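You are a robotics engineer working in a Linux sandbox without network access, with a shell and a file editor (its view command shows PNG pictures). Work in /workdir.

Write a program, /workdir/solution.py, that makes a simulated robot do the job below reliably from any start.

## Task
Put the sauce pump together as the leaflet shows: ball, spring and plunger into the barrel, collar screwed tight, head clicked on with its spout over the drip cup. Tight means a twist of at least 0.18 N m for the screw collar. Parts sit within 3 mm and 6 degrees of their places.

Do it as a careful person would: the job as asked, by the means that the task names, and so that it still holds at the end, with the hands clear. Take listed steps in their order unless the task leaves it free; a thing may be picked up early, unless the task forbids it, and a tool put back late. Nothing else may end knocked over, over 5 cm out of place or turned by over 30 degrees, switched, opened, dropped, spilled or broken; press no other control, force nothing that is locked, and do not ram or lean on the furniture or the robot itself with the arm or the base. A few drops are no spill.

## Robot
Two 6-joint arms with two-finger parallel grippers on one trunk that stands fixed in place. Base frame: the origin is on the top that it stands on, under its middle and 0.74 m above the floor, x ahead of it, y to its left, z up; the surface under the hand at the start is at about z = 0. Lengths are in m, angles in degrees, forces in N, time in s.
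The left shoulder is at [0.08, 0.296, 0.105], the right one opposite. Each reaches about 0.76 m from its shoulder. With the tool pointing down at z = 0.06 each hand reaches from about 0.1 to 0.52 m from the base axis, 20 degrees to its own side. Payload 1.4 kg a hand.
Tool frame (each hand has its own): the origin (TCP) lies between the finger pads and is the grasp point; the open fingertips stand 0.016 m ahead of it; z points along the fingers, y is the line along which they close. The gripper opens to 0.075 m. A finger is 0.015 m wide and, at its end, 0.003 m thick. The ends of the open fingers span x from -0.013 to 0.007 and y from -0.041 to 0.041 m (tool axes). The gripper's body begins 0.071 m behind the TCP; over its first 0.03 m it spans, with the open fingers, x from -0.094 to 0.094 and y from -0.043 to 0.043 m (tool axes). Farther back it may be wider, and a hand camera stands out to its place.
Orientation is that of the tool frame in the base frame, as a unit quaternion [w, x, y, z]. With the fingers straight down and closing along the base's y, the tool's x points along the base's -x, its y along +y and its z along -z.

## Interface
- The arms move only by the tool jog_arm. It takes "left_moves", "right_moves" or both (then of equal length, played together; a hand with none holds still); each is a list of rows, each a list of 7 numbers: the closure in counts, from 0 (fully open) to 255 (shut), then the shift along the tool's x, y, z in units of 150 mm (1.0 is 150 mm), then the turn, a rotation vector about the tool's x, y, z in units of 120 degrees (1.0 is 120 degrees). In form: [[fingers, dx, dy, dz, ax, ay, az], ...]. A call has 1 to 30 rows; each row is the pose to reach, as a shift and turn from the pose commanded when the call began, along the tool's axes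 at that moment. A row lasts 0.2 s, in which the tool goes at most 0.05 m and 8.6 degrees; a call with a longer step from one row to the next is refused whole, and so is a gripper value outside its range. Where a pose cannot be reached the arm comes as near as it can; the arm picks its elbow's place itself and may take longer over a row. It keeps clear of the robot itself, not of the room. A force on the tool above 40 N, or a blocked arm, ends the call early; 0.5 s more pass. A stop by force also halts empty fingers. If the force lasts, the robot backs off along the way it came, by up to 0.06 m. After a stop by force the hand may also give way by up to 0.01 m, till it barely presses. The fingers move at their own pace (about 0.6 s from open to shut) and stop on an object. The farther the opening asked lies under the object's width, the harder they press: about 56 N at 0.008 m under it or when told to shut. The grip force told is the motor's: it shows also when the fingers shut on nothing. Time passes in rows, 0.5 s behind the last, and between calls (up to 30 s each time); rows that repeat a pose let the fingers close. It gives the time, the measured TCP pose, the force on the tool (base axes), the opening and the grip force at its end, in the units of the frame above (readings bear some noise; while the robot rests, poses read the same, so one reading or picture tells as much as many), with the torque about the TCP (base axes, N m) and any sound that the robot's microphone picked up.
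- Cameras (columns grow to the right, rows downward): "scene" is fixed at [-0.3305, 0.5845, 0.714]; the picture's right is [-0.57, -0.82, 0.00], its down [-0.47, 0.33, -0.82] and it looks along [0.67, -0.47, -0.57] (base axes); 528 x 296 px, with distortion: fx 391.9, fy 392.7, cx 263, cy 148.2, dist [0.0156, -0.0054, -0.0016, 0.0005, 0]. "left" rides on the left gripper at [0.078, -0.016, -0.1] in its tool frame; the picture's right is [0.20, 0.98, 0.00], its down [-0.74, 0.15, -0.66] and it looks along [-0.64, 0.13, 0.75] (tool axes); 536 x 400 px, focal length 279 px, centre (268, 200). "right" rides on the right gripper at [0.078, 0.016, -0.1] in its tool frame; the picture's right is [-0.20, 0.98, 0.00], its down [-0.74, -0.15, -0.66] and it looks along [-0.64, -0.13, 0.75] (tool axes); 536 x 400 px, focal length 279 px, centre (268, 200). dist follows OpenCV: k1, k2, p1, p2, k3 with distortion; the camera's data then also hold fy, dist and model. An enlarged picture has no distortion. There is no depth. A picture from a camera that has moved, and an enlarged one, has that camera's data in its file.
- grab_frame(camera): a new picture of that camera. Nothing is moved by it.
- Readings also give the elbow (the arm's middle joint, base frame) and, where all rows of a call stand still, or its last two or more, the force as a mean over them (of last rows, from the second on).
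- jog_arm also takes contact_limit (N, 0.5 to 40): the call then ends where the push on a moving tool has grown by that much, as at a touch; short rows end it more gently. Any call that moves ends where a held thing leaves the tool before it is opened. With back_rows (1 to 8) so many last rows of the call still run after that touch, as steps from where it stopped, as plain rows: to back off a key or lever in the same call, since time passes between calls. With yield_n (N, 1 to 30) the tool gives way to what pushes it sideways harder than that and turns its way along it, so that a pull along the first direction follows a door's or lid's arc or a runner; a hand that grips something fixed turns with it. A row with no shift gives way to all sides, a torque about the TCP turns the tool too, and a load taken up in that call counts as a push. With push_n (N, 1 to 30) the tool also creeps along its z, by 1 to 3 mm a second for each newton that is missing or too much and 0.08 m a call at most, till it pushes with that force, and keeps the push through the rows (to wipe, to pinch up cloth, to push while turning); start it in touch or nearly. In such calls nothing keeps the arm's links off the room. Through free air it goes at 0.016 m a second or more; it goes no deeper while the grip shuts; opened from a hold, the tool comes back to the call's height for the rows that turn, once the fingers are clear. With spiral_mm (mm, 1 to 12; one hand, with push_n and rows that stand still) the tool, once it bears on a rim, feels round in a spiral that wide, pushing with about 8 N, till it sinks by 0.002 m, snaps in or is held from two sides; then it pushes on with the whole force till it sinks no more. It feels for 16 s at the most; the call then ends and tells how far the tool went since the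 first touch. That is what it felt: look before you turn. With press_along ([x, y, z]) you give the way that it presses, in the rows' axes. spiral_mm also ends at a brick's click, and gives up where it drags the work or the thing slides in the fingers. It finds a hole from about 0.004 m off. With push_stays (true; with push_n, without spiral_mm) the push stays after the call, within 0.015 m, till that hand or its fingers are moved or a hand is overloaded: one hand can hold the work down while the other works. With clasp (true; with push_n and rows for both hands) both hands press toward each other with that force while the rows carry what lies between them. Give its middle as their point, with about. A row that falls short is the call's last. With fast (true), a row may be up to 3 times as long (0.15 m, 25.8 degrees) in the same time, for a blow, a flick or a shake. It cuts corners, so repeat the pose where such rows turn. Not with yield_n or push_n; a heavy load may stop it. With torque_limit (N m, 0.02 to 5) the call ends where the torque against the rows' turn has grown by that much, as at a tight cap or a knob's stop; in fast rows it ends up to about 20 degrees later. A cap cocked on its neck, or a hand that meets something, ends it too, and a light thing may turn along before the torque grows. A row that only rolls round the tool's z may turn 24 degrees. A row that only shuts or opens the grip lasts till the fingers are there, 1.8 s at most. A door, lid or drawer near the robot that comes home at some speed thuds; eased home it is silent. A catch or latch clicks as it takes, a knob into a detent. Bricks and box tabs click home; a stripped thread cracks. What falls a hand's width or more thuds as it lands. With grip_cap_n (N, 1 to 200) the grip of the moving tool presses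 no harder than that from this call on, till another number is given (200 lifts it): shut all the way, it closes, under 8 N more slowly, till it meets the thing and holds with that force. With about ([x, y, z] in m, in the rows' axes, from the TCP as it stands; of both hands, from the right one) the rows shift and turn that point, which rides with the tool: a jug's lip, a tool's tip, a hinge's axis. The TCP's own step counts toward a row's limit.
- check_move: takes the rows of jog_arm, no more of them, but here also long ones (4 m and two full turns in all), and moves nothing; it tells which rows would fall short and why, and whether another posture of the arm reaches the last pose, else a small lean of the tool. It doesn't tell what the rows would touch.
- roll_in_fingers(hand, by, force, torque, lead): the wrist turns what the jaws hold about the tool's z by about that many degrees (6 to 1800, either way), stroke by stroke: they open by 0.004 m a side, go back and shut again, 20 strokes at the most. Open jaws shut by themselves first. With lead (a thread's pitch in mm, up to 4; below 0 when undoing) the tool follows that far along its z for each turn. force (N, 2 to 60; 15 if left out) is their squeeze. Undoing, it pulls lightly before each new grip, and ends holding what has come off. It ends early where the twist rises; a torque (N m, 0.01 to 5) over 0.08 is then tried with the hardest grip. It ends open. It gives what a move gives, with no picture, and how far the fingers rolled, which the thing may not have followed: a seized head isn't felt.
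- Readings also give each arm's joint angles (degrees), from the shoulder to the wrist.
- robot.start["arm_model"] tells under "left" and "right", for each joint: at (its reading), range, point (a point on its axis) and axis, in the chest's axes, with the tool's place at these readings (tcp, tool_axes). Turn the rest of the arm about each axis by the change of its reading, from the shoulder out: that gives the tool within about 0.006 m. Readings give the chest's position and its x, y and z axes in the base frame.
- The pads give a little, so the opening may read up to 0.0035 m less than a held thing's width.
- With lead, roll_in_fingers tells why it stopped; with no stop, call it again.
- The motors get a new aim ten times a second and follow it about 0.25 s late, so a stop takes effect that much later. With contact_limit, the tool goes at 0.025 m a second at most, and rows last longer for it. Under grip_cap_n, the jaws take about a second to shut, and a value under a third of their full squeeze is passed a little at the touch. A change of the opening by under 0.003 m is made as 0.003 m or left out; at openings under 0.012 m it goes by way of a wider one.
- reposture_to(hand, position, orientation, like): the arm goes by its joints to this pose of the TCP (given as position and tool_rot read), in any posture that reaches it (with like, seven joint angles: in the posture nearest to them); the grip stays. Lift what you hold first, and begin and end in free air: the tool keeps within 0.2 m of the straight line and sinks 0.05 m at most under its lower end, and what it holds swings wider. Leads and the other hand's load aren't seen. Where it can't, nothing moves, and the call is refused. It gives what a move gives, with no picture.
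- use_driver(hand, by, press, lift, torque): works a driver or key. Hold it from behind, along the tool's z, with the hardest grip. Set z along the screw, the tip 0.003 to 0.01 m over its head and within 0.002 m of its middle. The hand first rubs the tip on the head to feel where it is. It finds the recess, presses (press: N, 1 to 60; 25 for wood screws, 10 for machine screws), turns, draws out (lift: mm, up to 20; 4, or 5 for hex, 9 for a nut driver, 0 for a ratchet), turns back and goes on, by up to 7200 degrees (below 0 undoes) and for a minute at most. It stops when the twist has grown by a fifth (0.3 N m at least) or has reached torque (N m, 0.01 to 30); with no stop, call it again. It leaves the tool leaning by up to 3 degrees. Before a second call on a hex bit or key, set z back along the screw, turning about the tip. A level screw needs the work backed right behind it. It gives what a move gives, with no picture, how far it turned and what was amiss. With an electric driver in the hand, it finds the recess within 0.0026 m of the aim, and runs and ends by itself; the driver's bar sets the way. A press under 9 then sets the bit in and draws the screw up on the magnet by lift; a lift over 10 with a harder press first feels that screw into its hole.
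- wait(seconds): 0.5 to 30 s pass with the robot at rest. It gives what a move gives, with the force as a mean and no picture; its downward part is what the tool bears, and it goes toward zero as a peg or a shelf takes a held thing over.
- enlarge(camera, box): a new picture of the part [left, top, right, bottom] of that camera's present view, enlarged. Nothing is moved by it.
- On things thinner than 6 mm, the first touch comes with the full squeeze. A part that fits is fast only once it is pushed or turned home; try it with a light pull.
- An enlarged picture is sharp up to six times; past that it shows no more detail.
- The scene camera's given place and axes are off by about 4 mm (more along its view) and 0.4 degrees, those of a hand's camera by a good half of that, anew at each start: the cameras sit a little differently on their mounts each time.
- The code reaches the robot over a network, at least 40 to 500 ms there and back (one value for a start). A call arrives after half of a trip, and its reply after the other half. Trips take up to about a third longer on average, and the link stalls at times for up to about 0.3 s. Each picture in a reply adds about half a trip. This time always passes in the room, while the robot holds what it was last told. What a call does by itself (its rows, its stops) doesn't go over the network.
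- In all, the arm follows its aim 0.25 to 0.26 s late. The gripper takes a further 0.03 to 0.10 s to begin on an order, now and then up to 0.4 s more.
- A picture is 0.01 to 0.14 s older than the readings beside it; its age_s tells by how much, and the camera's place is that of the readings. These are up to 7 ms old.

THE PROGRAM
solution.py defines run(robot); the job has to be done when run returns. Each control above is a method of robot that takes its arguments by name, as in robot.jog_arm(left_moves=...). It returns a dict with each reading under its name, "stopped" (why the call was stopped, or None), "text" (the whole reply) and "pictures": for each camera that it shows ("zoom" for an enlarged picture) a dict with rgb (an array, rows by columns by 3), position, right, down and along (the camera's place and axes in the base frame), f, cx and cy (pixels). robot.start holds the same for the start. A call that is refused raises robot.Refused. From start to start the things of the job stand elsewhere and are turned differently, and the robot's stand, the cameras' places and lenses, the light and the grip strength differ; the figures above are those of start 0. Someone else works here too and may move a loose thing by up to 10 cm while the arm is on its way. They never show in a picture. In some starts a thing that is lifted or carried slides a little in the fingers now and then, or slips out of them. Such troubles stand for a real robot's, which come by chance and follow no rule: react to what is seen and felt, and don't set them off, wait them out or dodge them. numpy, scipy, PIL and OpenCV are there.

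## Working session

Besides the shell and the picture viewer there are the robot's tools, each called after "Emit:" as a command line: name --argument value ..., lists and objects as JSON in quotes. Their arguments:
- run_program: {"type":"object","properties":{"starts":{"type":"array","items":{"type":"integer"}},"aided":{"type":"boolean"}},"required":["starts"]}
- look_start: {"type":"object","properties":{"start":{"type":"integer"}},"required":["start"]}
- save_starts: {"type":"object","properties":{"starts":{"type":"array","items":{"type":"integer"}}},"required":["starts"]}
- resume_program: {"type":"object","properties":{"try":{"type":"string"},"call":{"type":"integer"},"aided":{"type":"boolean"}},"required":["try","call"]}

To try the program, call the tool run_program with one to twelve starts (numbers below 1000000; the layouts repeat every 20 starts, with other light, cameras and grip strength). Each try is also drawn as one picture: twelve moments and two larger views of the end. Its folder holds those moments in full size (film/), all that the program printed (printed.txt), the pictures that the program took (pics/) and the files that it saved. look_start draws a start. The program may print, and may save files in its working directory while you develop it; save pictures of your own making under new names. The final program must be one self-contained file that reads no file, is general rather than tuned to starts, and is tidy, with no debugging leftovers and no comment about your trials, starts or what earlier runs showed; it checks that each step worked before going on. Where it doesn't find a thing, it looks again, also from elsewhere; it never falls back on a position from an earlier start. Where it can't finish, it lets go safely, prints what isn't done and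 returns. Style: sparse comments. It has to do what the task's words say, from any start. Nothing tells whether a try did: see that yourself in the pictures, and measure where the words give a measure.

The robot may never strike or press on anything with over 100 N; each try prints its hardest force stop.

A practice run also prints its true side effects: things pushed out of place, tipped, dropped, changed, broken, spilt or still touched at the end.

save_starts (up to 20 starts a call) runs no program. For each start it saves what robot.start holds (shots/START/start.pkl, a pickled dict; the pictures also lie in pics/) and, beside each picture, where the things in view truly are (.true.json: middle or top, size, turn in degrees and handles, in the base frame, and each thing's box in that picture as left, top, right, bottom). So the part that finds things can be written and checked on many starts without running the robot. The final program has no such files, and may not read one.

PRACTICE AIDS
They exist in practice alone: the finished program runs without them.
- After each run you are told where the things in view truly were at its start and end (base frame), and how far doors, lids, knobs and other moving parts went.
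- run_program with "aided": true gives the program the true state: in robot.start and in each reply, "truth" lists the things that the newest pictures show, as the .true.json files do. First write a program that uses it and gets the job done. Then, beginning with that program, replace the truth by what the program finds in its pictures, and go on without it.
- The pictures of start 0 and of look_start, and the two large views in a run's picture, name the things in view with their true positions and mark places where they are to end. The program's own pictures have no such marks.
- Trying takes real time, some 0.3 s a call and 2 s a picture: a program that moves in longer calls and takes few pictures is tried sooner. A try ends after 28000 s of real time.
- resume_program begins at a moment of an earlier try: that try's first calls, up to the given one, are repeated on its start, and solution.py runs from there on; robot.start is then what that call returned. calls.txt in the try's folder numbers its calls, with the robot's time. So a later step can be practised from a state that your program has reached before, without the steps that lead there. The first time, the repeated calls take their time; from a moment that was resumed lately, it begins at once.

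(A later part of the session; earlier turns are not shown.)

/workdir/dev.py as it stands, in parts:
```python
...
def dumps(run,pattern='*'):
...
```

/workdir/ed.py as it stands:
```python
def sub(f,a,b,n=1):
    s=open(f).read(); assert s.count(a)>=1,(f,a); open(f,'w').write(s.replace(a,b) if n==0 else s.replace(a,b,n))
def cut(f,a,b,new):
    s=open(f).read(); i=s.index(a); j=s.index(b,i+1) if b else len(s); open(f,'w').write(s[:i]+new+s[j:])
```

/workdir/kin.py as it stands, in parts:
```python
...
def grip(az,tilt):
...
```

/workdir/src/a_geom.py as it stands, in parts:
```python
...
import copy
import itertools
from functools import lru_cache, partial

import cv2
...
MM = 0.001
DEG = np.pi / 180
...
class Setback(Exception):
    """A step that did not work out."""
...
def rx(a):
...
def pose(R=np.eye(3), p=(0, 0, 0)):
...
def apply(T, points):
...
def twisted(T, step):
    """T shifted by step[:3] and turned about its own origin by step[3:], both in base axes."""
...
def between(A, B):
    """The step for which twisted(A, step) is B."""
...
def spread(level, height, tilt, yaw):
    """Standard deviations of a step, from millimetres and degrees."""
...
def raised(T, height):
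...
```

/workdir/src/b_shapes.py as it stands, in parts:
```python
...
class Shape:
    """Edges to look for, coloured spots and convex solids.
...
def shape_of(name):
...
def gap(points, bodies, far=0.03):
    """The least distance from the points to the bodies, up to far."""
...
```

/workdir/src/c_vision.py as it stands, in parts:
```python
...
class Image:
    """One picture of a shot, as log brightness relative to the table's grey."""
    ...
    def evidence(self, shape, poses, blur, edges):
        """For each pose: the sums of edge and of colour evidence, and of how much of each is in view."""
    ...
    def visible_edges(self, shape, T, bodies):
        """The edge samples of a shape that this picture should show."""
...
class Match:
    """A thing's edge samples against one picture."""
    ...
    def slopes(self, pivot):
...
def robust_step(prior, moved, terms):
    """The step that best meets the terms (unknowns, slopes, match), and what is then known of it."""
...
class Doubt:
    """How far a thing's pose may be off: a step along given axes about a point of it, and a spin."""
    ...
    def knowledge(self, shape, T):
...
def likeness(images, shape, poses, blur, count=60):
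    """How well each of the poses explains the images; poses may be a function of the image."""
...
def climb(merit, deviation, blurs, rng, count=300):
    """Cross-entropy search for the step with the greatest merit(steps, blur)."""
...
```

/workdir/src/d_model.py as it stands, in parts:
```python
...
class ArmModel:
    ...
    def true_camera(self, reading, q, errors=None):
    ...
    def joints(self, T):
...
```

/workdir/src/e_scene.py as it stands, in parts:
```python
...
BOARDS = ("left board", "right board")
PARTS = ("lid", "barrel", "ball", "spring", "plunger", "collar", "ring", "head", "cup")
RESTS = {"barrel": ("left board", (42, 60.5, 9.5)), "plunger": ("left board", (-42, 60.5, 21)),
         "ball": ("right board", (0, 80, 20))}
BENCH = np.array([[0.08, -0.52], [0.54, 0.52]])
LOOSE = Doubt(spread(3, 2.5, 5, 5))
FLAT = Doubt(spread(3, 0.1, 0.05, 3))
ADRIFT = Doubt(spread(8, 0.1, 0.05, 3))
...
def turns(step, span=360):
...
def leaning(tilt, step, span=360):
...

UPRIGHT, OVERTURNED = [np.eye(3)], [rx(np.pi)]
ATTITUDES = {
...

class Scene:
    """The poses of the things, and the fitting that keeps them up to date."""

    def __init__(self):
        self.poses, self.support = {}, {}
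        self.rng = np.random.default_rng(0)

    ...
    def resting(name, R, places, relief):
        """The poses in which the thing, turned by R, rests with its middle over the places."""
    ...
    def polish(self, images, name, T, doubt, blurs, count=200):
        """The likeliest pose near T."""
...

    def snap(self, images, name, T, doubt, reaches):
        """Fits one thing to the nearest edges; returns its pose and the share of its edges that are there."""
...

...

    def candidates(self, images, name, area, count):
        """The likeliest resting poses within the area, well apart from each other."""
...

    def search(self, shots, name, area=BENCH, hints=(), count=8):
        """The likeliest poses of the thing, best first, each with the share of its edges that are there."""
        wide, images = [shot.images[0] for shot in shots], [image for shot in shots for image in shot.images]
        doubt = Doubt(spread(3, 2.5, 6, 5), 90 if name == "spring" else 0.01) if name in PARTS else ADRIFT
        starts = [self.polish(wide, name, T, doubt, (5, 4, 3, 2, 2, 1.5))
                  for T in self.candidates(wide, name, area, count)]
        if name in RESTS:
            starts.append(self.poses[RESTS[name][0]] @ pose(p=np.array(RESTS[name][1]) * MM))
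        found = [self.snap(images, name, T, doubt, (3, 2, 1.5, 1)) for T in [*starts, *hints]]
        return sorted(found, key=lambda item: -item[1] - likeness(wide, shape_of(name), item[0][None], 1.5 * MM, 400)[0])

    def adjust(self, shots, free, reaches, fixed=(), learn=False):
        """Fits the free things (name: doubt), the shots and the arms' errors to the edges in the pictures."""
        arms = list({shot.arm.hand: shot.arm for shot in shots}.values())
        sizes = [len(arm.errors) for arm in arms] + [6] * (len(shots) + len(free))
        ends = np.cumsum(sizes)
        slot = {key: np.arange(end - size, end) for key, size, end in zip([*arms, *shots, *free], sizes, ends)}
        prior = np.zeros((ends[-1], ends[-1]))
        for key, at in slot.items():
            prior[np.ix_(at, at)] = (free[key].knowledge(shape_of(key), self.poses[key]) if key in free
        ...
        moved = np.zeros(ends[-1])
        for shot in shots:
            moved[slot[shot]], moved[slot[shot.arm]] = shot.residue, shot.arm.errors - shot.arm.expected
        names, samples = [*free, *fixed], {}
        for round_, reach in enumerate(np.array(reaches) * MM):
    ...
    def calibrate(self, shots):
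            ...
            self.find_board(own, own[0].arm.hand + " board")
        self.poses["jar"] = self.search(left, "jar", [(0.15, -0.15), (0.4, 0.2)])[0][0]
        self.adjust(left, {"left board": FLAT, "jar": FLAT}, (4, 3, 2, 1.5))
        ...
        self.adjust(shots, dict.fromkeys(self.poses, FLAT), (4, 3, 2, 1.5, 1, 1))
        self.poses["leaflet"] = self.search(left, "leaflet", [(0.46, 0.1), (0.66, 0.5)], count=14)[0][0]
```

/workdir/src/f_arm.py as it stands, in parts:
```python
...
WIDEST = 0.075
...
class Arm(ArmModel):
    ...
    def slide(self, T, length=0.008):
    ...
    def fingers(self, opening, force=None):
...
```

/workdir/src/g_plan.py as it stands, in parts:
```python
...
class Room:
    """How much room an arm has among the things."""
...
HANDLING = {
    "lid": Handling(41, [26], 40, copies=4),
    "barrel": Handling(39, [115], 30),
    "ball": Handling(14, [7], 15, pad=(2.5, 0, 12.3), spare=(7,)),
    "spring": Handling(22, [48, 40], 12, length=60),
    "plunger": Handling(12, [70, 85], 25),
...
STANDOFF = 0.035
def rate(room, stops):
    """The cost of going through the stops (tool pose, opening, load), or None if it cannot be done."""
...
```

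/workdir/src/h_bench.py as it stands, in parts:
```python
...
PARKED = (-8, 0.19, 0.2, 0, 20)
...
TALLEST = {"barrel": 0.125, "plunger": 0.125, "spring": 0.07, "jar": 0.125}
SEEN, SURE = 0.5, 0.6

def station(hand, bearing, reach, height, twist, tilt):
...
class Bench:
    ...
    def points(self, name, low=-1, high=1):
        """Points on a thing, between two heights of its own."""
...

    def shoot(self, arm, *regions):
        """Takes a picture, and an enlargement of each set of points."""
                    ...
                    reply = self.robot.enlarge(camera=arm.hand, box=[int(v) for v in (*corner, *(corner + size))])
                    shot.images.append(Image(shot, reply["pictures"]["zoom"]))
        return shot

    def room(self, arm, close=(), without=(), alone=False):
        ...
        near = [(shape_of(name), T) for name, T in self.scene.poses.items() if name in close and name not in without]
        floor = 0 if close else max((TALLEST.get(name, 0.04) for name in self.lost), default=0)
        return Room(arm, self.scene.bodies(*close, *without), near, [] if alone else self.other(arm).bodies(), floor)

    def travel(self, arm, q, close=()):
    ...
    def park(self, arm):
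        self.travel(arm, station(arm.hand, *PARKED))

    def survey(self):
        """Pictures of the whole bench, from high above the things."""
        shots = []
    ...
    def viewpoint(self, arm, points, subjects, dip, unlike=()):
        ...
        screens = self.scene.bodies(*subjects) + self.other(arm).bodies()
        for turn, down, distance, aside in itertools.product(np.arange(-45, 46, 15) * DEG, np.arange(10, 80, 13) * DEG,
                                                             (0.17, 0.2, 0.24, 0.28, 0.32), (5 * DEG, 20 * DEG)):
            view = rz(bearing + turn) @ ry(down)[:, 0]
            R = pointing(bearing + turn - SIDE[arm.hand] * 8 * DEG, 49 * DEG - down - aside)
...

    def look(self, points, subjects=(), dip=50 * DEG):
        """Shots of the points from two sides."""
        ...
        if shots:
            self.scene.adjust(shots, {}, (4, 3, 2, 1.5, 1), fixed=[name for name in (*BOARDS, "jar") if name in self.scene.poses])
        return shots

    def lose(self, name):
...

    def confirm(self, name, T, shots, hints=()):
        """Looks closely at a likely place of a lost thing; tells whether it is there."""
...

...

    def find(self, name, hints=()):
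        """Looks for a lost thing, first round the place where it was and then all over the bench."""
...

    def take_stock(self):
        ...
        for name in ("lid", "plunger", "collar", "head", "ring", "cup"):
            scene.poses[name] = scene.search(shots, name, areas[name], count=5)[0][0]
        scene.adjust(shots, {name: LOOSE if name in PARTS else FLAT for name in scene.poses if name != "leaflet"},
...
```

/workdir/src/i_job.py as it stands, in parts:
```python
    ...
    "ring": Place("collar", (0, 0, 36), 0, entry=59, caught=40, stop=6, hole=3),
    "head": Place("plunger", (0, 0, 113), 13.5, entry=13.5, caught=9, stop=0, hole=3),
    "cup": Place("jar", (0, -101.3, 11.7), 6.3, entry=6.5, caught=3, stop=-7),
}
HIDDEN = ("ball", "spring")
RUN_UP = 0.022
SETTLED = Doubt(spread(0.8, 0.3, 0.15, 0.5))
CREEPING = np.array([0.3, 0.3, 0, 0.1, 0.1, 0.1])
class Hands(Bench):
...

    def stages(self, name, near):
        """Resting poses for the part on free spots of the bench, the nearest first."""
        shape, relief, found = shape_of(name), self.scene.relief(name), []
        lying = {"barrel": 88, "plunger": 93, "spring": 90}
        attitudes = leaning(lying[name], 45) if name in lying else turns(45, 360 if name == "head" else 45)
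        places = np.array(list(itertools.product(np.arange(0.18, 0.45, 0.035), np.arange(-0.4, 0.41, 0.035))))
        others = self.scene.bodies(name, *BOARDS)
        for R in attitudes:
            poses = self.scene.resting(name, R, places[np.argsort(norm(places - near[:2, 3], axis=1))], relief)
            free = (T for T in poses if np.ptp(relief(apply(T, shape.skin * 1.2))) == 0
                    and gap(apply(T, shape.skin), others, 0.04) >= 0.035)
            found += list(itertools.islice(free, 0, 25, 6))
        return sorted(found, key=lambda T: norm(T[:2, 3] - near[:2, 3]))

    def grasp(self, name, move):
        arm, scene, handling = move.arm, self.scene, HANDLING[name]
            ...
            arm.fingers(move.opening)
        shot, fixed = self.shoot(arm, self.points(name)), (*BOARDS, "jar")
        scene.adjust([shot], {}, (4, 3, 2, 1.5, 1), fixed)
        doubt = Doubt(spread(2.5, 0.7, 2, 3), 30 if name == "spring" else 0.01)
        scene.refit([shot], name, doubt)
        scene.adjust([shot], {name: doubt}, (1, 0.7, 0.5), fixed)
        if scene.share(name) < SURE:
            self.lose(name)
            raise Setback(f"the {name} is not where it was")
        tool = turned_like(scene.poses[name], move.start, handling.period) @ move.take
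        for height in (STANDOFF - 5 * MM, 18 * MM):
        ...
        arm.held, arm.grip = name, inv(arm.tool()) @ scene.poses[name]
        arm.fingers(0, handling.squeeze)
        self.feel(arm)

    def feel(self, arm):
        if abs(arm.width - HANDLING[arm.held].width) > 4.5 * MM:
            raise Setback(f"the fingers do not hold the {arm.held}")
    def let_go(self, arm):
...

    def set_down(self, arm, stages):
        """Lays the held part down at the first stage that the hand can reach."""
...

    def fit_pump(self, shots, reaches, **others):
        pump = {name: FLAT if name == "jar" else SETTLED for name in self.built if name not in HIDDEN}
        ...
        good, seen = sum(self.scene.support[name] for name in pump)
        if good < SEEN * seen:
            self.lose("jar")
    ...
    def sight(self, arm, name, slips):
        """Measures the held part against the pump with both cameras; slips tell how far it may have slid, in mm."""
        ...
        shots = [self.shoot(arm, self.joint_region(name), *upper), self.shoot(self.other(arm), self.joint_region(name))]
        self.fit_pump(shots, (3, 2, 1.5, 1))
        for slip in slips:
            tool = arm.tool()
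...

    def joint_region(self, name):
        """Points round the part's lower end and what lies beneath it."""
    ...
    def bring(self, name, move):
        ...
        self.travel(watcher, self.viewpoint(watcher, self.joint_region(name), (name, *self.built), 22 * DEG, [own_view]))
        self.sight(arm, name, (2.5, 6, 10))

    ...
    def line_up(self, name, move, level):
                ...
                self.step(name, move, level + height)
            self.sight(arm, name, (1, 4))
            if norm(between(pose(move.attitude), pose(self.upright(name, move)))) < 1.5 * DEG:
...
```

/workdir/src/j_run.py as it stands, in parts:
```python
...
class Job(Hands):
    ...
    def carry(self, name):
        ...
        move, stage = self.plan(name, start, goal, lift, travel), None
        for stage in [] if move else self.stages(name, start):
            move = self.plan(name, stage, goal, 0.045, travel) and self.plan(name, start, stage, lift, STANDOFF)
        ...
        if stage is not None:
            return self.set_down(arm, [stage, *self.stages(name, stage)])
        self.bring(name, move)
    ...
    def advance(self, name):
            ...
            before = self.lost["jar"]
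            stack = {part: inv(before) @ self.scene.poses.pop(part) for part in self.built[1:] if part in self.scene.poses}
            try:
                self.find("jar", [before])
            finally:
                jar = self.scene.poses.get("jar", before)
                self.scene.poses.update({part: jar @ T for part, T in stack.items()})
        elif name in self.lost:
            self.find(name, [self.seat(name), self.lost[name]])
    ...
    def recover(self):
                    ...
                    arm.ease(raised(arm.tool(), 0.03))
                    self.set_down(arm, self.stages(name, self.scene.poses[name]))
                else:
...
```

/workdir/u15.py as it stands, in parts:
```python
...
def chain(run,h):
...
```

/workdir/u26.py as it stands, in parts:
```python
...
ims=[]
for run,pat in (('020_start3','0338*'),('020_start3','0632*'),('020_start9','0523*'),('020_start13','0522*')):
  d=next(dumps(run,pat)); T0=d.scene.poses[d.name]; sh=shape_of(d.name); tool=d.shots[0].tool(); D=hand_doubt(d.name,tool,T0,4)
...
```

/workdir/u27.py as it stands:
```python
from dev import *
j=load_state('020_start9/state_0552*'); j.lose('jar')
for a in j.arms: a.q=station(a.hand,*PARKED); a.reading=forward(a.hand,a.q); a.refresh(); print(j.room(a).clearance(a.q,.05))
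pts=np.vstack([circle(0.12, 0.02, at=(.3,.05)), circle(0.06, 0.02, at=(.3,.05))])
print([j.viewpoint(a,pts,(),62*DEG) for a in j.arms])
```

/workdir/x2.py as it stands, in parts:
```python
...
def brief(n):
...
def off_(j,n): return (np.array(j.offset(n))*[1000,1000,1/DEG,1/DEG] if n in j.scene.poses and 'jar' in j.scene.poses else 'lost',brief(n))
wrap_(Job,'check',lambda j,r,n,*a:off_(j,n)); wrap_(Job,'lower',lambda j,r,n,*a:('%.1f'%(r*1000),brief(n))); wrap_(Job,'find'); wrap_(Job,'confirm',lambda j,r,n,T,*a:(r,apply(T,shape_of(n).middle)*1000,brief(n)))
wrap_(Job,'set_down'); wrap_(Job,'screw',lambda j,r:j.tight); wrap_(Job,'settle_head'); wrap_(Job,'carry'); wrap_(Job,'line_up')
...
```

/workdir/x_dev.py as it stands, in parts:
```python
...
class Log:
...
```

View /workdir/v/a.png

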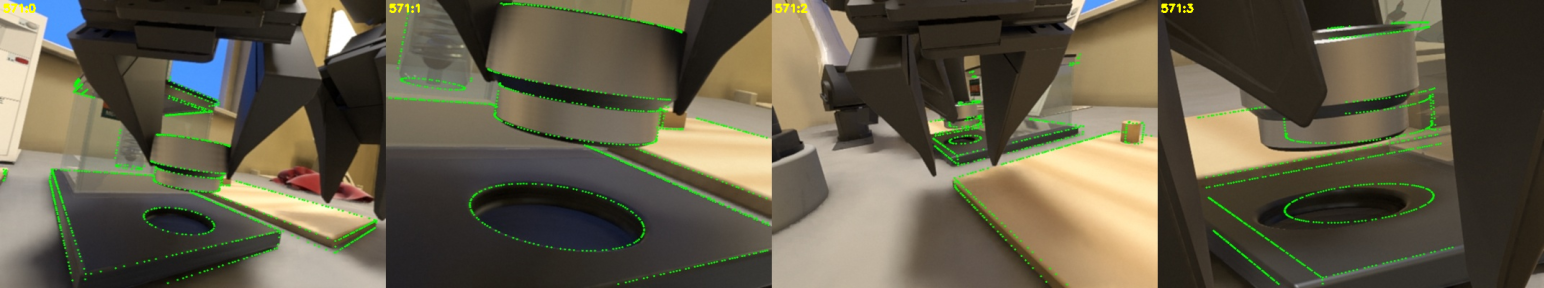

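```bash
cd /workdir && python3 - <<'E'
from ed import *
f='src/e_scene.py'
cut(f,'    def snap(','    def candidates','''    def samples(self, images, name, T):
        """Each image with the edge samples that it should show of the thing at T."""
        bodies = self.bodies(name) + [(shape_of(name), T)]
        return [(image, image.visible_edges(shape_of(name), T, bodies)) for image in images]

    def best_fit(self, shape, T, doubt, samples, tries):
        """The best of many poses round T, and its share; samples is a function of the pose."""
        visible = [(image, edges[:200 // len(shape.solids[:1] * 2 or [0])].astype(np.float32)) for image, edges in samples(T)]

        def merit(steps, blur):
            poses = doubt.moved(shape, T, steps)
            return sum(image.evidence(shape, poses, blur, edges)[0] * len(edges) for image, edges in visible) / 300

        steps, starts = self.rng.normal(size=(2500, 7)) * doubt.deviation * 1.3, [np.zeros(7)]
        steps = steps[np.argsort(-merit(steps, 1.5 * MM))]
        marks = doubt.moved(shape, T, steps)[:, :3] @ np.c_[shape.edges[:8, :3], np.ones(8)].T
        while len(steps) and len(starts) <= tries:
            starts.append(steps[0] + climb(lambda more, blur: merit(steps[0] + more, blur), doubt.deviation / 3,
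                                           np.array([1.5, 1, 0.7]) * MM, self.rng, 150))
            apart = abs(marks - marks[0]).max((1, 2)) > 3 * MM
            steps, marks = steps[apart], marks[apart]
        found = [snap(samples(P), shape, P, doubt, (1.5, 1, 0.7, 0.5)) for P in doubt.moved(shape, T, np.array(starts))]
        tolls = 0.002 * ((starts / doubt.deviation)[:, :6] ** 2).sum(1)
        return found[np.argmax([share for _, share in found] - tolls)]

    def refit(self, shots, name, doubt):
        """Fits a thing afresh round its believed pose; returns the share of its edges found."""
        samples = partial(self.samples, [image for shot in shots for image in shot.images], name)
        self.poses[name], share = self.best_fit(shape_of(name), self.poses[name], doubt, samples, 8)
        return share

    def register(self, shot, names):
        """Moves the shot's camera so that the things meet their edges."""
        image, view = shot.images[0], Shape()
        for name in names:
            T = self.poses[name]
            edges = image.visible_edges(shape_of(name), T, self.bodies())
            view.edges = np.vstack([view.edges, np.c_[apply(T, edges[:, :3]), edges[:, 3:6] @ T[:3, :3].T, edges[:, 6:]]])
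        if len(view.edges) > 40:
            view.edges, view.middle, view.radius = self.rng.permutation(view.edges), view.edges[:, :3].mean(0), 0.3
            doubt = Doubt(spread(2.5, 2.5, 1, 1), pivot=shot.camera[:3, 3])
            T, _ = self.best_fit(view, np.eye(4), doubt, lambda _: [(image, view.edges)], 4)
            shot.camera = inv(T) @ shot.camera

''')
sub(f,"edges[:200 // len(shape.solids[:1] * 2 or [0])].astype(np.float32)) for image, edges in samples(T)]","edges[:130].astype(np.float32)) for image, edges in samples(T)]")
sub(f,'''class Scene:''','''def within(area, point):
    return bool(((area[0] <= point[:2]) & (point[:2] <= area[1])).all())


def snap(samples, shape, T, doubt, reaches):
    """Fits one thing to the nearest edges; returns its pose and the share of its edges that are there."""
    prior, moved = doubt.knowledge(shape, T), np.zeros(6)
    for reach in reaches:
        matches = [Match(image, edges, T, reach * MM) for image, edges in samples if len(edges) > 3]
        step, _ = robust_step(prior, moved, [(np.arange(6), match.slopes(T[:3, 3]), match) for match in matches])
        T, moved = twisted(T, step), moved + step
    good, seen = sum((match.tally for match in matches), np.zeros(2))
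    return T, good / (seen + 8)


class Scene:''')
cut(f,'    def search(','    def adjust','''    def search(self, shots, name, area=BENCH, hints=(), count=8):
        """The likeliest poses of the thing in the area, best first. The hints and its own rest get a head start."""
        shape, wide = shape_of(name), [shot.images[0] for shot in shots]
        images = [image for shot in shots for image in shot.images]
        doubt = Doubt(spread(3, 2.5, 6, 5), 90 if name == "spring" else 0.01) if name in PARTS else ADRIFT
        starts = [(self.polish(wide, name, T, doubt, (5, 4, 3, 2, 2, 1.5)), 0) for T in self.candidates(wide, name, area, count)]
        starts += [(T, 0.05) for T in hints if within(area, apply(T, shape.middle))]
        if name in RESTS:
            board, place, bonus = RESTS[name]
            rest = self.poses[board] @ pose(p=np.array(place) * MM)
            starts += [(rest, bonus)] * within(area, rest[:3, 3])
        found = []
        for start, bonus in starts:
            T, share = snap(self.samples(images, name, start), shape, start, doubt, (3, 2, 1.5, 1))
            doubts = sum(norm(apply(T, shape.middle) - point) < 0.02 for point in self.refuted[name])
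            found.append((share + likeness(wide, shape, T[None], 1.5 * MM, 400)[0] + bonus - 0.15 * doubts, T))
        return [T for _, T in sorted(found, key=lambda item: -item[0])]

''')
sub(f,'''RESTS = {"barrel": ("left board", (42, 60.5, 9.5)), "plunger": ("left board", (-42, 60.5, 21)),
         "ball": ("right board", (0, 80, 20))}''','''RESTS = {"barrel": ("left board", (42, 60.5, 9.5), 0.05), "plunger": ("left board", (-42, 60.5, 21), 0.05),
         "ball": ("right board", (0, 80, 20), 0.4)}''')
sub(f,"self.poses, self.support = {}, {}","self.poses, self.support, self.refuted = {}, {}, defaultdict(list)")
sub('src/a_geom.py','import itertools\n','import itertools\nfrom collections import defaultdict\n')
sub(f,')])[0][0]',')])[0]'); sub(f,'count=14)[0][0]','count=14)[0]')
sub(f,'UPRIGHT, OVERTURNED = [np.eye(3)], [rx(np.pi)]','UPRIGHT = [np.eye(3)]')
sub(f,'''        for shot in shots:
            moved[slot[shot]], moved''','''        for shot in shots:
            shot.residue = between(shot.arm.true_camera(shot.reading, shot.q), shot.camera)
            moved[slot[shot]], moved''')

f='src/h_bench.py'
sub(f,'''                    shot.images.append(Image(shot, reply["pictures"]["zoom"]))
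''','''                    shot.images.append(Image(shot, reply["pictures"]["zoom"]))
        self.scene.register(shot, self.landmarks())
''')
sub(f,'''    def shoot(self''','''    def landmarks(self):
        pump = [] if "jar" in self.lost else self.built
        return [name for name in (*BOARDS, *pump) if name in self.scene.poses and name not in HIDDEN]

    def shoot(self''')
sub(f,'''        floor = 0 if close else max((TALLEST.get(name, 0.04) for name in self.lost), default=0)
''','''        heights = [TALLEST.get(name, 0.04) for name in self.lost]
        if "jar" in self.lost:
            heights += [self.points(name)[:, 2].max() for name in self.built if name in self.scene.poses]
        floor = 0 if close else max(heights, default=0)
''')
sub(f,'''        self.travel(arm, station(arm.hand, *PARKED))
''','''        self.travel(arm, station(arm.hand, *PARKED))
        if not arm.held and arm.opening < WIDEST:
            arm.fingers(WIDEST)
''')
sub(f,'''        for turn, down, distance, aside in itertools.product(np.arange(-45, 46, 15) * DEG, np.arange(10, 80, 13) * DEG,
                                                             (0.17, 0.2, 0.24, 0.28, 0.32), (5 * DEG, 20 * DEG)):''','''        for turn, down, distance, aside in itertools.product(
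                np.arange(-45, 46, 15) * DEG, np.arange(10, 80, 13) * DEG,
                (0.17, 0.2, 0.24, 0.28, 0.33, 0.4), np.array([-24, -12, 5]) * DEG):''')
sub(f,'''fixed=[name for name in (*BOARDS, "jar") if name in self.scene.poses])''','self.landmarks())')
sub(f,'self.scene.adjust(shots, {}, (4, 3, 2, 1.5, 1), ','self.scene.adjust(shots, {}, (2, 1.5, 1), ')
sub(f,'SEEN, SURE = 0.5, 0.6','HIDDEN = ("ball", "spring")\nSEEN, SURE = 0.5, 0.6')
sub('src/i_job.py','HIDDEN = ("ball", "spring")\n','')
cut(f,'    def confirm(','    def find(','''    def confirm(self, name, T, shots):
        """Looks closely at a likely place of a lost thing; tells whether it is there."""
        scene, doubt, middle = self.scene, LOOSE if name in PARTS else FLAT, apply(T, shape_of(name).middle)
        close = self.look(apply(T, shape_of(name).skin), self.built)
        if close:
            scene.poses[name] = scene.search(close, name, middle[:2] + [[-0.035], [0.035]], [T], 4)[0]
            scene.refit(close, name, Doubt(spread(1.5, 1, 2, 2), 90 if name == "spring" else 0.01))
            scene.adjust(close, {name: doubt}, (1.5, 1, 0.7, 0.5))
            if scene.share(name) > SURE and scene.support[name][1] > 40:
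                del self.lost[name]
                return True
            del scene.poses[name]
        scene.refuted[name].append(middle)
        shots += close
        return False

    def locate(self, name, shots, area, hints=(), tries=3):
        """Finds a lost thing in the shots; tells whether it did."""
        tried = []
        for T in self.scene.search(shots, name, area, hints, 12):
            middle = apply(T, shape_of(name).middle)
            if len(tried) < tries and all(norm(middle - other) > 0.025 for other in tried):
                if self.confirm(name, T, shots):
                    return True
                tried.append(middle)
        return False

''')
sub(f,'count=5)[0][0]','count=5)[0]')

f='src/i_job.py'
sub(f,'entry=13.5, caught=9','entry=13.5, caught=11.7')
cut(f,'        shot, fixed = self.shoot(arm','        doubt = Doubt(spread(2.5','''        shot, fixed = self.shoot(arm, self.points(name)), [other for other in self.landmarks() if other != name]
        scene.adjust([shot], {}, (2, 1.5, 1), fixed)
''')
sub(f,'''        if scene.share(name) < SURE:
            self.lose(name)
''','''        if scene.share(name) < SURE:
            scene.refuted[name].append(apply(move.start, shape_of(name).middle))
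            self.lose(name)
''')
sub(f,'''        arm.fingers(0, handling.squeeze)
        self.feel(arm)
''','''        arm.fingers(0, handling.squeeze)
        arm.grip = inv(arm.tool()) @ scene.poses[name]
        arm.grip[1, 3] -= apply(arm.grip, apply(move.take, handling.pad))[1]
        self.feel(arm)
''')
cut(f,'        self.fit_pump(shots, (3, 2, 1.5, 1))\n        for slip','    def joint_region','''        self.fit_pump(shots, (2, 1.5, 1))
        tool, fits = arm.tool(), []
        for slip in slips:
            scene.poses[name] = tool @ arm.grip
            slip *= 0.3 if name == "ball" else 1
            doubt = Doubt(np.r_[np.array([slip, 0.3 + slip / 5, slip]) * MM, np.array([0.4, 2, 0.4]) * slip * DEG],
                          20 * slip if name == "spring" else 0.01, tool[:3, :3], apply(inv(arm.grip), HANDLING[name].pad))
            fits.append((scene.refit(shots, name, doubt), scene.poses[name], doubt))
            if fits[-1][0] > 0.7:
                break
        _, scene.poses[name], doubt = max(fits, key=lambda fit: fit[0])
        self.fit_pump(shots, (1, 0.7, 0.5), **{name: doubt})
        if scene.share(name) < SEEN:
            raise Setback(f"the {name} has shifted in the fingers")
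        arm.grip = inv(arm.tool()) @ scene.poses[name]

''')
sub(f,'(2.5, 6, 10))','(3, 7, 12))'); sub(f,'self.sight(arm, name, (1, 4))','self.sight(arm, name, (1.2, 5))')
cut(f,'    def stages(','    def grasp','''    def stages(self, name, near):
        """Resting poses for the part on free spots of the bench, the nearest first."""
        shape, relief = shape_of(name), self.scene.relief(name)
        lying = {"barrel": 88, "plunger": 93, "spring": 90}
        attitudes = leaning(lying[name], 45) if name in lying else turns(45, 360 if name == "head" else 45)
        places = np.array(list(itertools.product(np.arange(0.18, 0.45, 0.035), np.arange(-0.4, 0.41, 0.035))))
        others = self.scene.bodies(name, *BOARDS)
        for place, R in itertools.product(places[np.argsort(norm(places - near[:2, 3], axis=1))], attitudes):
            T = self.scene.resting(name, R, place[None], relief)[0]
            if np.ptp(relief(apply(T, shape.skin * 1.2))) == 0 and gap(apply(T, shape.skin), others, 0.04) >= 0.035:
                yield T

''')
cut(f,'    def set_down(','    def fit_pump','''    def set_down(self, arm, *stages):
        """Lays the held part down at the first stage that the hand can reach."""
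        name, handling = arm.held, HANDLING[arm.held]
        near = (*BOARDS, *self.built)
        room = self.room(arm, near)
        for stage in itertools.chain(stages, self.stages(name, arm.tool())):
            for above, R in itertools.product((0, 6 * MM), turns(360 // handling.copies)):
                tool = raised(stage, above) @ pose(R) @ inv(arm.grip)
                if rate(room, [(raised(tool, height), handling.width + 0.012, None) for height in (0, STANDOFF)]):
                    self.travel(arm, arm.joints(raised(tool, STANDOFF)), near)
                    arm.slide(raised(tool, 15 * MM))
                    for height in np.array([10, 6, 3, 0, -3]) * MM:
                        arm.step(raised(tool, height), handling.pad, CREEPING)
                    return self.let_go(arm)
        raise Setback(f"there is no place to lay the {name} down")

''')
f='src/j_run.py'
sub(f,"for stage in [] if move else self.stages(name, start):","for stage in [] if move else itertools.islice(self.stages(name, start), 0, 600, 7):")
sub(f,"self.set_down(arm, [stage, *self.stages(name, stage)])","self.set_down(arm, stage)")
sub(f,"self.set_down(arm, self.stages(name, self.scene.poses[name]))","self.set_down(arm)")
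sub(f,'self.fit_pump(shots, (3, 2, 1.5, 1))','self.fit_pump(shots, (2, 1.5, 1))')
cut(f,'''            stack = {part''','        elif name in self.lost','''            self.find("jar", [before])
            for part in set(self.built[1:]) & set(self.scene.poses):
                self.scene.poses[part] = self.scene.poses["jar"] @ inv(before) @ self.scene.poses[part]
''')
sub('x_dev.py',"JOBS=[]",'''_register=Scene.register
def register_(self,shot,names):
    c=shot.camera; _register(self,shot,names); d=between(c,shot.camera)
    if names: say('register',shot.arm.hand[0],'%.1fmm %.2fdeg'%(norm(d[:3])*1000,norm(d[3:])/DEG),np.degrees(shot.q).round())
Scene.register=register_
JOBS=[]''')
sub('x2.py',"lambda j,r,n,T,*a:(r,apply(T,shape_of(n).middle)*1000,brief(n))","lambda j,r,n,T,*a:(r,apply(j.scene.poses.get(n,T),shape_of(n).middle)*1000,brief(n))")
E
cat > u28.py <<'E'
from dev import *
for run,pat in (('020_start9','0571*'),('020_start9','0557*'),('020_start3','0338*'),('020_start0','0546*')):
  d=next(dumps(run,pat)); names=[n for n in d.scene.poses if n in (*BOARDS,'jar','lid','barrel','plunger') ]
  d.scene.adjust(d.shots,{},(1,),names); print({n:round(float(d.scene.share(n)),2) for n in names})
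  for s in d.shots:
    c=s.camera; t=time.time(); d.scene.register(s,names); print(between(c,s.camera)*np.repeat([1000,57],3),time.time()-t)
  d.scene.adjust(d.shots,{},(2,1.5,1,.7),names); print({n:round(float(d.scene.share(n)),2) for n in names})
E
python3 u28.py; python3 u27.py
```

```text
{'left board': 0.36, 'right board': 0.7, 'jar': 0.55, 'lid': 0.74, 'plunger': 0.0, 'barrel': 0.59}
[ 0.06  0.51  0.59  0.12  0.12 -0.1 ] 0.2880735397338867
[-2.05  5.38 -2.84  0.22 -0.8  -2.06] 0.23086166381835938
{'left board': 0.45, 'right board': 0.8, 'jar': 0.62, 'lid': 0.76, 'plunger': 0.0, 'barrel': 0.6}
{'left board': 0.0, 'right board': 0.79, 'jar': 0.57, 'lid': 0.0, 'plunger': 0.0, 'barrel': 0.0}
[-0.01  0.29  0.3   0.05  0.01 -0.04] 0.24907135963439941
{'left board': 0.0, 'right board': 0.79, 'jar': 0.57, 'lid': 0.0, 'plunger': 0.0, 'barrel': 0.0}
{'left board': 0.78, 'right board': 0.73, 'jar': 0.73, 'lid': 0.54, 'plunger': 0.8, 'barrel': 0.66}
[ 2.1   0.32 -2.43  0.17 -0.02  0.23] 0.2167198657989502
[-1.41  0.73 -0.28 -0.1  -0.21  0.1 ] 0.16709280014038086
{'left board': 0.78, 'right board': 0.71, 'jar': 0.73, 'lid': 0.54, 'plunger': 0.82, 'barrel': 0.66}
{'left board': 0.35, 'right board': 0.83, 'jar': 0.57, 'lid': 0.82, 'plunger': 0.81, 'barrel': 0.09}
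[-1.73 -0.12  0.2   0.02 -0.31 -0.43] 0.15147042274475098
[-1.05 -0.32  0.17  0.04 -0.07  0.04] 0.166395902633667
{'left board': 0.73, 'right board': 0.83, 'jar': 0.55, 'lid': 0.74, 'plunger': 0.81, 'barrel': 0.09}
-0.04545212434636017
-0.0438459974066176
[None, None]
```

```bash
cd /workdir && python3 - <<'E'
from ed import *
f='src/h_bench.py'
cut(f,'        heights = [TALLEST','        return Room(','''        floor = 0 if close else max((TALLEST.get(name, 0.04) for name in self.lost), default=0)
''')
sub('src/i_job.py','if good < SEEN * seen:','if good < 0.4 * seen:')
E
python3 u27.py; python3 build.py x_dev.py x2.py
```

```text
0.03
0.03
[array([-0.76, -0.68,  0.56,  1.02, -0.13,  0.12]), array([ 0.69, -0.28,  0.33,  0.99,  0.42, -0.52])]
2144 lines
```

Emit:
run_program --starts '[1,4,5,6,7,8,10,11]' --aided true

```text
start 1: the program ran to its end; ended at 1022 s after 680 calls; force stops 0; side effects: none; picture: runs/021_start1/film.png
truly, at the start (base frame, m): sauce pump jar middle [0.28, -0.059, 0.054], turned -97.0 degrees; square pump lid middle [0.195, 0.163, 0.026], turned -9.0 degrees; pump barrel middle [0.41, 0.295, 0.017], turned -171.0 degrees; valve ball middle [0.395, -0.25, 0.027], turned -95.0 degrees; pump spring middle [0.462, -0.239, 0.011], turned 80.0 degrees; pump plunger middle [0.36, 0.182, 0.078], turned -89.0 degrees; portion ring middle [0.422, -0.337, 0.012], turned 6.0 degrees; drip cup middle [0.197, -0.185, 0.022], turned -175.0 degrees; screw collar middle [0.312, -0.22, 0.027], turned 90.0 degrees; spout head middle [0.287, -0.286, 0.022], turned -95.0 degrees; right pump board middle [0.315, -0.243, 0.016], turned -95.0 degrees; left pump board middle [0.3, 0.139, 0.02], turned -89.0 degrees; sauce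 pump leaflet middle [0.585, 0.181, 0.133], turned -93.0 degrees; napkin middle [0.399, -0.629, 0.021], its own corners [[0.52, -0.615, 0.001], [0.462, -0.696, 0.001], [0.266, -0.647, 0.001], [0.421, -0.535, 0.015]], 26% lying open
truly, at the end (base frame, m): sauce pump jar middle [0.28, -0.059, 0.054], turned -97.0 degrees; square pump lid middle [0.319, -0.064, 0.117], turned -7.0 degrees; pump barrel middle [0.319, -0.064, 0.088], turned 125.0 degrees; valve ball middle [0.319, -0.064, 0.042], turned -167.0 degrees; pump spring middle [0.318, -0.063, 0.07], turned -163.0 degrees; pump plunger middle [0.319, -0.064, 0.157], turned -113.0 degrees; drip cup middle [0.217, -0.051, 0.021], turned 134.0 degrees; screw collar middle [0.319, -0.064, 0.137], turned 97.0 degrees; spout head middle [0.275, -0.058, 0.213], turned -98.0 degrees; right pump board middle [0.315, -0.243, 0.016], turned -95.0 degrees; left pump board middle [0.3, 0.139, 0.02], turned -89.0 degrees; sauce pump leaflet middle [0.585, 0.181, 0.133], turned -93.0 degrees; napkin middle [0.399, -0.629, 0.021], its own corners [[0.52, -0.615, 0.001], [0.462, -0.696, 0.001], [0.266, -0.647, 0.001], [0.421, -0.535, 0.015]], 26% lying open
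Setback: the right arm was stopped: stopped in row 7 (right hand): the held thing left the tool; the commanded pose is now the measured one
Setback: the fingers do not hold the cup
built 9 cpu 203

start 4: the program ran to its end; ended at 1017 s after 643 calls; force stops 0; side effects: none; picture: runs/021_start4/film.png
truly, at the start (base frame, m): sauce pump jar middle [0.242, -0.048, 0.054], turned -89.0 degrees; square pump lid middle [0.189, 0.174, 0.025], turned 82.0 degrees; pump barrel middle [0.319, 0.113, 0.069], turned -157.0 degrees; valve ball middle [0.397, -0.245, 0.027], turned -96.0 degrees; pump spring middle [0.464, -0.399, 0.011], turned -93.0 degrees; pump plunger middle [0.375, 0.182, 0.078], turned -90.0 degrees; portion ring middle [0.437, -0.181, 0.015], turned -27.0 degrees; drip cup middle [0.25, -0.19, 0.024], turned -96.0 degrees; screw collar middle [0.37, -0.182, 0.027], turned -40.0 degrees; spout head middle [0.288, -0.279, 0.022], turned -96.0 degrees; right pump board middle [0.318, -0.237, 0.016], turned -96.0 degrees; sauce pump leaflet middle [0.563, 0.241, 0.133], turned -87.0 degrees; left pump board middle [0.315, 0.14, 0.02], turned -90.0 degrees; napkin middle [0.399, -0.629, 0.021], its own corners [[0.52, -0.615, 0.001], [0.462, -0.696, 0.001], [0.266, -0.647, 0.001], [0.421, -0.535, 0.015]], 26% lying open
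truly, at the end (base frame, m): sauce pump jar middle [0.242, -0.048, 0.054], turned -88.0 degrees; square pump lid middle [0.281, -0.047, 0.117], turned 92.0 degrees; pump barrel middle [0.281, -0.047, 0.088], turned -169.0 degrees; valve ball middle [0.281, -0.047, 0.042], turned -74.0 degrees; pump spring middle [0.281, -0.046, 0.07], turned 14.0 degrees; pump plunger middle [0.281, -0.047, 0.157], turned -134.0 degrees; portion ring middle [0.281, -0.047, 0.161], turned 11.0 degrees; drip cup middle [0.178, -0.05, 0.021], turned -62.0 degrees; screw collar middle [0.281, -0.047, 0.137], turned -25.0 degrees; spout head middle [0.237, -0.048, 0.212], turned -88.0 degrees; right pump board middle [0.317, -0.24, 0.016], turned -97.0 degrees; left pump board middle [0.315, 0.14, 0.02], turned -90.0 degrees; sauce pump leaflet middle [0.563, 0.241, 0.133], turned -87.0 degrees
Setback: the cup is not where it was
Setback: no clear way for the right arm
built 9 cpu 196

start 5: the program ran to its end; ended at 1468 s after 788 calls; force stops 0; side effects: none; picture: runs/021_start5/film.png
truly, at the start (base frame, m): sauce pump jar middle [0.207, 0.05, 0.054], turned -95.0 degrees; square pump lid middle [0.197, 0.212, 0.026], turned -110.0 degrees; pump barrel middle [0.355, 0.387, 0.017], turned 173.0 degrees; valve ball middle [0.395, -0.14, 0.027], turned -90.0 degrees; pump plunger middle [0.378, 0.278, 0.078], turned -93.0 degrees; portion ring middle [0.408, -0.233, 0.012], turned 75.0 degrees; drip cup middle [0.191, -0.086, 0.022], turned -19.0 degrees; screw collar middle [0.331, -0.165, 0.027], turned -8.0 degrees; left pump board middle [0.316, 0.239, 0.02], turned -93.0 degrees; sauce pump leaflet middle [0.586, 0.308, 0.133], turned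 -85.0 degrees; right pump board middle [0.315, -0.14, 0.016], turned -90.0 degrees; napkin middle [0.399, -0.529, 0.021], its own corners [[0.52, -0.515, 0.001], [0.462, -0.596, 0.001], [0.266, -0.547, 0.001], [0.421, -0.435, 0.015]], 26% lying open
truly, at the end (base frame, m): sauce pump jar middle [0.207, 0.05, 0.054], turned -95.0 degrees; square pump lid middle [0.245, 0.047, 0.117], turned -95.0 degrees; pump barrel middle [0.245, 0.047, 0.088], turned -15.0 degrees; valve ball middle [0.245, 0.047, 0.042], turned -91.0 degrees; pump spring middle [0.244, 0.047, 0.07], turned -18.0 degrees; drip cup middle [0.143, 0.055, 0.021], turned 139.0 degrees; screw collar middle [0.245, 0.047, 0.137], turned -11.0 degrees; spout head middle [0.199, 0.053, 0.212], turned -96.0 degrees; right pump board middle [0.315, -0.14, 0.016], turned -90.0 degrees; left pump board middle [0.316, 0.239, 0.02], turned -93.0 degrees; napkin middle [0.399, -0.529, 0.021], its own corners [[0.52, -0.515, 0.001], [0.462, -0.596, 0.001], [0.266, -0.547, 0.001], [0.421, -0.435, 0.015]], 26% lying open; board of wine bottles middle [0.255, -0.075, -0.309], turned -90.0 degrees
Setback: the ring is not where it was
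Setback: the right arm was stopped: stopped in row 7 (right hand): the held thing left the tool; the commanded pose is now the measured one
Setback: the head has shifted in the fingers
Setback: no clear way for the right arm
Setback: no clear way for the left arm
Setback: no clear way for the left arm
built 9 cpu 263

start 6: the program ran to its end; ended at 890 s after 583 calls; force stops 0; side effects: none; picture: runs/021_start6/film.png
truly, at the start (base frame, m): sauce pump jar middle [0.304, 0.016, 0.054], turned -91.0 degrees; square pump lid middle [0.252, 0.227, 0.026], turned -98.0 degrees; pump barrel middle [0.392, 0.337, 0.017], turned -4.0 degrees; valve ball middle [0.399, -0.207, 0.027], turned -90.0 degrees; pump spring middle [0.44, -0.091, 0.03], turned 168.0 degrees; pump plunger middle [0.355, 0.229, 0.078], turned -92.0 degrees; portion ring middle [0.388, -0.267, 0.015], turned -166.0 degrees; drip cup middle [0.247, -0.167, 0.024], turned -90.0 degrees; screw collar middle [0.324, -0.165, 0.027], turned -90.0 degrees; spout head middle [0.294, -0.252, 0.022], turned -90.0 degrees; sauce pump leaflet middle [0.546, 0.295, 0.133], turned -87.0 degrees; right pump board middle [0.319, -0.207, 0.016], turned -90.0 degrees; left pump board middle [0.293, 0.189, 0.02], turned -92.0 degrees; napkin middle [0.399, -0.579, 0.021], its own corners [[0.52, -0.565, 0.001], [0.462, -0.646, 0.001], [0.266, -0.597, 0.001], [0.421, -0.485, 0.015]], 26% lying open
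truly, at the end (base frame, m): sauce pump jar middle [0.304, 0.016, 0.054], turned -91.0 degrees; square pump lid middle [0.342, 0.016, 0.117], turned -91.0 degrees; pump barrel middle [0.342, 0.016, 0.088], turned -133.0 degrees; valve ball middle [0.342, 0.016, 0.042], turned -61.0 degrees; pump spring middle [0.341, 0.017, 0.07], turned -176.0 degrees; portion ring middle [0.341, 0.016, 0.161], turned -124.0 degrees; drip cup middle [0.241, 0.017, 0.021], turned -81.0 degrees; screw collar middle [0.342, 0.016, 0.137], turned -85.0 degrees; spout head middle [0.296, 0.017, 0.212], turned -91.0 degrees; right pump board middle [0.319, -0.207, 0.016], turned -90.0 degrees; left pump board middle [0.293, 0.189, 0.02], turned -92.0 degrees; sauce pump leaflet middle [0.546, 0.295, 0.133], turned -87.0 degrees; napkin middle [0.399, -0.579, 0.021], its own corners [[0.52, -0.565, 0.001], [0.462, -0.646, 0.001], [0.266, -0.597, 0.001], [0.421, -0.485, 0.015]], 26% lying open
built 9 cpu 174

start 7: the program ran to its end; ended at 962 s after 617 calls; force stops 0; side effects: none; picture: runs/021_start7/film.png
truly, at the start (base frame, m): sauce pump jar middle [0.214, -0.012, 0.054], turned 87.0 degrees; square pump lid middle [0.188, 0.138, 0.025], turned -12.0 degrees; pump barrel middle [0.331, 0.145, 0.071], turned -92.0 degrees; pump spring middle [0.391, -0.287, 0.03], turned 175.0 degrees; pump plunger middle [0.335, 0.229, 0.078], turned -92.0 degrees; portion ring middle [0.319, -0.285, 0.011], turned 126.0 degrees; drip cup middle [0.177, -0.154, 0.024], turned 116.0 degrees; screw collar middle [0.27, -0.148, 0.027], turned -90.0 degrees; spout head middle [0.24, -0.235, 0.022], turned -90.0 degrees; sauce pump leaflet middle [0.529,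 0.255, 0.133], turned -90.0 degrees; left pump board middle [0.273, 0.19, 0.02], turned -92.0 degrees; right pump board middle [0.265, -0.19, 0.016], turned -90.0 degrees; napkin middle [0.349, -0.579, 0.021], its own corners [[0.47, -0.565, 0.001], [0.412, -0.646, 0.001], [0.216, -0.597, 0.001], [0.371, -0.485, 0.015]], 26% lying open
truly, at the end (base frame, m): sauce pump jar middle [0.214, -0.012, 0.054], turned 87.0 degrees; square pump lid middle [0.176, -0.009, 0.117], turned -4.0 degrees; pump barrel middle [0.177, -0.009, 0.088], turned -125.0 degrees; pump spring middle [0.177, -0.009, 0.07], turned -114.0 degrees; portion ring middle [0.176, -0.009, 0.161], turned -114.0 degrees; drip cup middle [0.278, -0.015, 0.021], turned 7.0 degrees; screw collar middle [0.176, -0.009, 0.137], turned -60.0 degrees; spout head middle [0.221, -0.008, 0.213], turned 91.0 degrees; left pump board middle [0.273, 0.19, 0.02], turned -92.0 degrees; right pump board middle [0.265, -0.19, 0.016], turned -90.0 degrees; sauce pump leaflet middle [0.529, 0.255, 0.133], turned -90.0 degrees; napkin middle [0.349, -0.579, 0.021], its own corners [[0.47, -0.565, 0.001], [0.412, -0.646, 0.001], [0.216, -0.597, 0.001], [0.371, -0.485, 0.015]], 26% lying open
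built 9 cpu 189

start 8: the program ran to its end; ended at 1278 s after 911 calls; force stops 0; side effects: none; picture: runs/021_start8/film.png
truly, at the start (base frame, m): sauce pump jar middle [0.319, -0.059, 0.054], turned -93.0 degrees; square pump lid middle [0.196, 0.108, 0.025], turned 146.0 degrees; pump barrel middle [0.401, 0.29, 0.017], turned 10.0 degrees; valve ball middle [0.395, -0.24, 0.027], turned -90.0 degrees; pump spring middle [0.415, -0.187, 0.039], turned 134.0 degrees; pump plunger middle [0.375, 0.182, 0.078], turned -90.0 degrees; portion ring middle [0.426, -0.318, 0.015], turned 1.0 degrees; drip cup middle [0.243, -0.2, 0.024], turned -90.0 degrees; screw collar middle [0.32, -0.198, 0.027], turned -90.0 degrees; spout head middle [0.293, -0.311, 0.016], turned 142.0 degrees; right pump board middle [0.315, -0.24, 0.016], turned -90.0 degrees; left pump board middle [0.315, 0.14, 0.02], turned -90.0 degrees; sauce pump leaflet middle [0.582, 0.183, 0.133], turned -83.0 degrees; napkin middle [0.399, -0.629, 0.021], its own corners [[0.52, -0.615, 0.001], [0.462, -0.696, 0.001], [0.266, -0.647, 0.001], [0.421, -0.535, 0.015]], 26% lying open
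truly, at the end (base frame, m): sauce pump jar middle [0.319, -0.059, 0.054], turned -93.0 degrees; square pump lid middle [0.357, -0.061, 0.117], turned 86.0 degrees; pump barrel middle [0.357, -0.061, 0.088], turned 24.0 degrees; pump spring middle [0.357, -0.06, 0.07], turned 172.0 degrees; pump plunger middle [0.357, -0.061, 0.157], turned -107.0 degrees; portion ring middle [0.356, -0.062, 0.161], turned 43.0 degrees; drip cup middle [0.255, -0.056, 0.021], turned -84.0 degrees; screw collar middle [0.357, -0.061, 0.137], turned -81.0 degrees; spout head middle [0.312, -0.058, 0.212], turned -94.0 degrees; right pump board middle [0.315, -0.24, 0.016], turned -90.0 degrees; left pump board middle [0.315, 0.14, 0.02], turned -90.0 degrees; sauce pump leaflet middle [0.582, 0.183, 0.133], turned -83.0 degrees; napkin middle [0.399, -0.629, 0.021], its own corners [[0.52, -0.615, 0.001], [0.462, -0.696, 0.001], [0.266, -0.647, 0.001], [0.421, -0.535, 0.015]], 26% lying open
Setback: the barrel does not go in
Setback: the cup does not go in
built 9 cpu 235

start 10: the program ran to its end; ended at 984 s after 616 calls; force stops 0; side effects: none; picture: runs/021_start10/film.png
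truly, at the start (base frame, m): sauce pump jar middle [0.289, 0.132, 0.054], turned -90.0 degrees; square pump lid middle [0.189, 0.379, 0.026], turned -170.0 degrees; pump barrel middle [0.36, 0.226, 0.061], turned -86.0 degrees; pump spring middle [0.366, 0.011, 0.039], turned -93.0 degrees; pump plunger middle [0.325, 0.382, 0.078], turned -90.0 degrees; portion ring middle [0.142, -0.086, 0.012], turned 112.0 degrees; drip cup middle [0.14, -0.014, 0.022], turned 32.0 degrees; screw collar middle [0.285, 0.004, 0.027], turned -175.0 degrees; spout head middle [0.239, -0.086, 0.022], turned -89.0 degrees; left pump board middle [0.265, 0.34, 0.02], turned -90.0 degrees; napkin middle [0.349, -0.429, 0.021], its own corners [[0.47, -0.415, 0.001], [0.412, -0.496, 0.001], [0.216, -0.447, 0.001], [0.371, -0.335, 0.015]], 26% lying open; sauce pump leaflet middle [0.53, 0.41, 0.133], turned -94.0 degrees; right pump board middle [0.263, -0.041, 0.016], turned -89.0 degrees
truly, at the end (base frame, m): sauce pump jar middle [0.289, 0.132, 0.054], turned -90.0 degrees; square pump lid middle [0.328, 0.131, 0.117], turned 90.0 degrees; pump barrel middle [0.327, 0.132, 0.088], turned -42.0 degrees; pump plunger middle [0.327, 0.131, 0.157], turned -132.0 degrees; portion ring middle [0.327, 0.132, 0.161], turned -140.0 degrees; drip cup middle [0.226, 0.131, 0.021], turned -120.0 degrees; screw collar middle [0.328, 0.131, 0.137], turned 169.0 degrees; spout head middle [0.283, 0.131, 0.212], turned -89.0 degrees; left pump board middle [0.265, 0.34, 0.02], turned -90.0 degrees; napkin middle [0.349, -0.429, 0.021], its own corners [[0.47, -0.415, 0.001], [0.412, -0.496, 0.001], [0.216, -0.447, 0.001], [0.371, -0.335, 0.015]], 26% lying open; sauce pump leaflet middle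 [0.53, 0.41, 0.133], turned -94.0 degrees; right pump board middle [0.263, -0.041, 0.016], turned -89.0 degrees
built 9 cpu 188

start 11: the program ran to its end; ended at 954 s after 643 calls; force stops 0; side effects: none; picture: runs/021_start11/film.png
truly, at the start (base frame, m): sauce pump jar middle [0.317, 0.022, 0.054], turned -92.0 degrees; square pump lid middle [0.229, 0.184, 0.026], turned -84.0 degrees; pump barrel middle [0.417, 0.162, 0.069], turned -108.0 degrees; valve ball middle [0.408, -0.203, 0.027], turned -92.0 degrees; pump spring middle [0.37, -0.161, 0.039], turned 164.0 degrees; pump plunger middle [0.375, 0.232, 0.078], turned -90.0 degrees; portion ring middle [0.43, -0.273, 0.015], turned 14.0 degrees; screw collar middle [0.342, -0.283, 0.027], turned 46.0 degrees; spout head middle [0.228, -0.263, 0.013], turned 50.0 degrees; left pump board middle [0.315, 0.19, 0.02], turned -90.0 degrees; right pump board middle [0.328, -0.199, 0.016], turned -92.0 degrees; sauce pump leaflet middle [0.579, 0.254, 0.133], turned -85.0 degrees; napkin middle [0.399, -0.579, 0.021], its own corners [[0.52, -0.565, 0.001], [0.462, -0.646, 0.001], [0.266, -0.597, 0.001], [0.421, -0.485, 0.015]], 26% lying open
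truly, at the end (base frame, m): sauce pump jar middle [0.317, 0.022, 0.054], turned -92.0 degrees; square pump lid middle [0.355, 0.021, 0.117], turned -93.0 degrees; pump barrel middle [0.355, 0.021, 0.088], turned -140.0 degrees; valve ball middle [0.355, 0.021, 0.042], turned -68.0 degrees; pump spring middle [0.354, 0.021, 0.07], turned 173.0 degrees; portion ring middle [0.355, 0.021, 0.161], turned 42.0 degrees; drip cup middle [0.254, 0.025, 0.021], turned 40.0 degrees; screw collar middle [0.355, 0.021, 0.137], turned 73.0 degrees; spout head middle [0.312, 0.034, 0.213], turned -106.0 degrees; left pump board middle [0.315, 0.19, 0.02], turned -90.0 degrees; right pump board middle [0.328, -0.199, 0.016], turned -92.0 degrees; napkin middle [0.399, -0.579, 0.021], its own corners [[0.52, -0.565, 0.001], [0.462, -0.646, 0.001], [0.266, -0.597, 0.001], [0.421, -0.485, 0.015]], 26% lying open; sauce pump leaflet middle [0.579, 0.254, 0.133], turned -85.0 degrees
built 9 cpu 187
```

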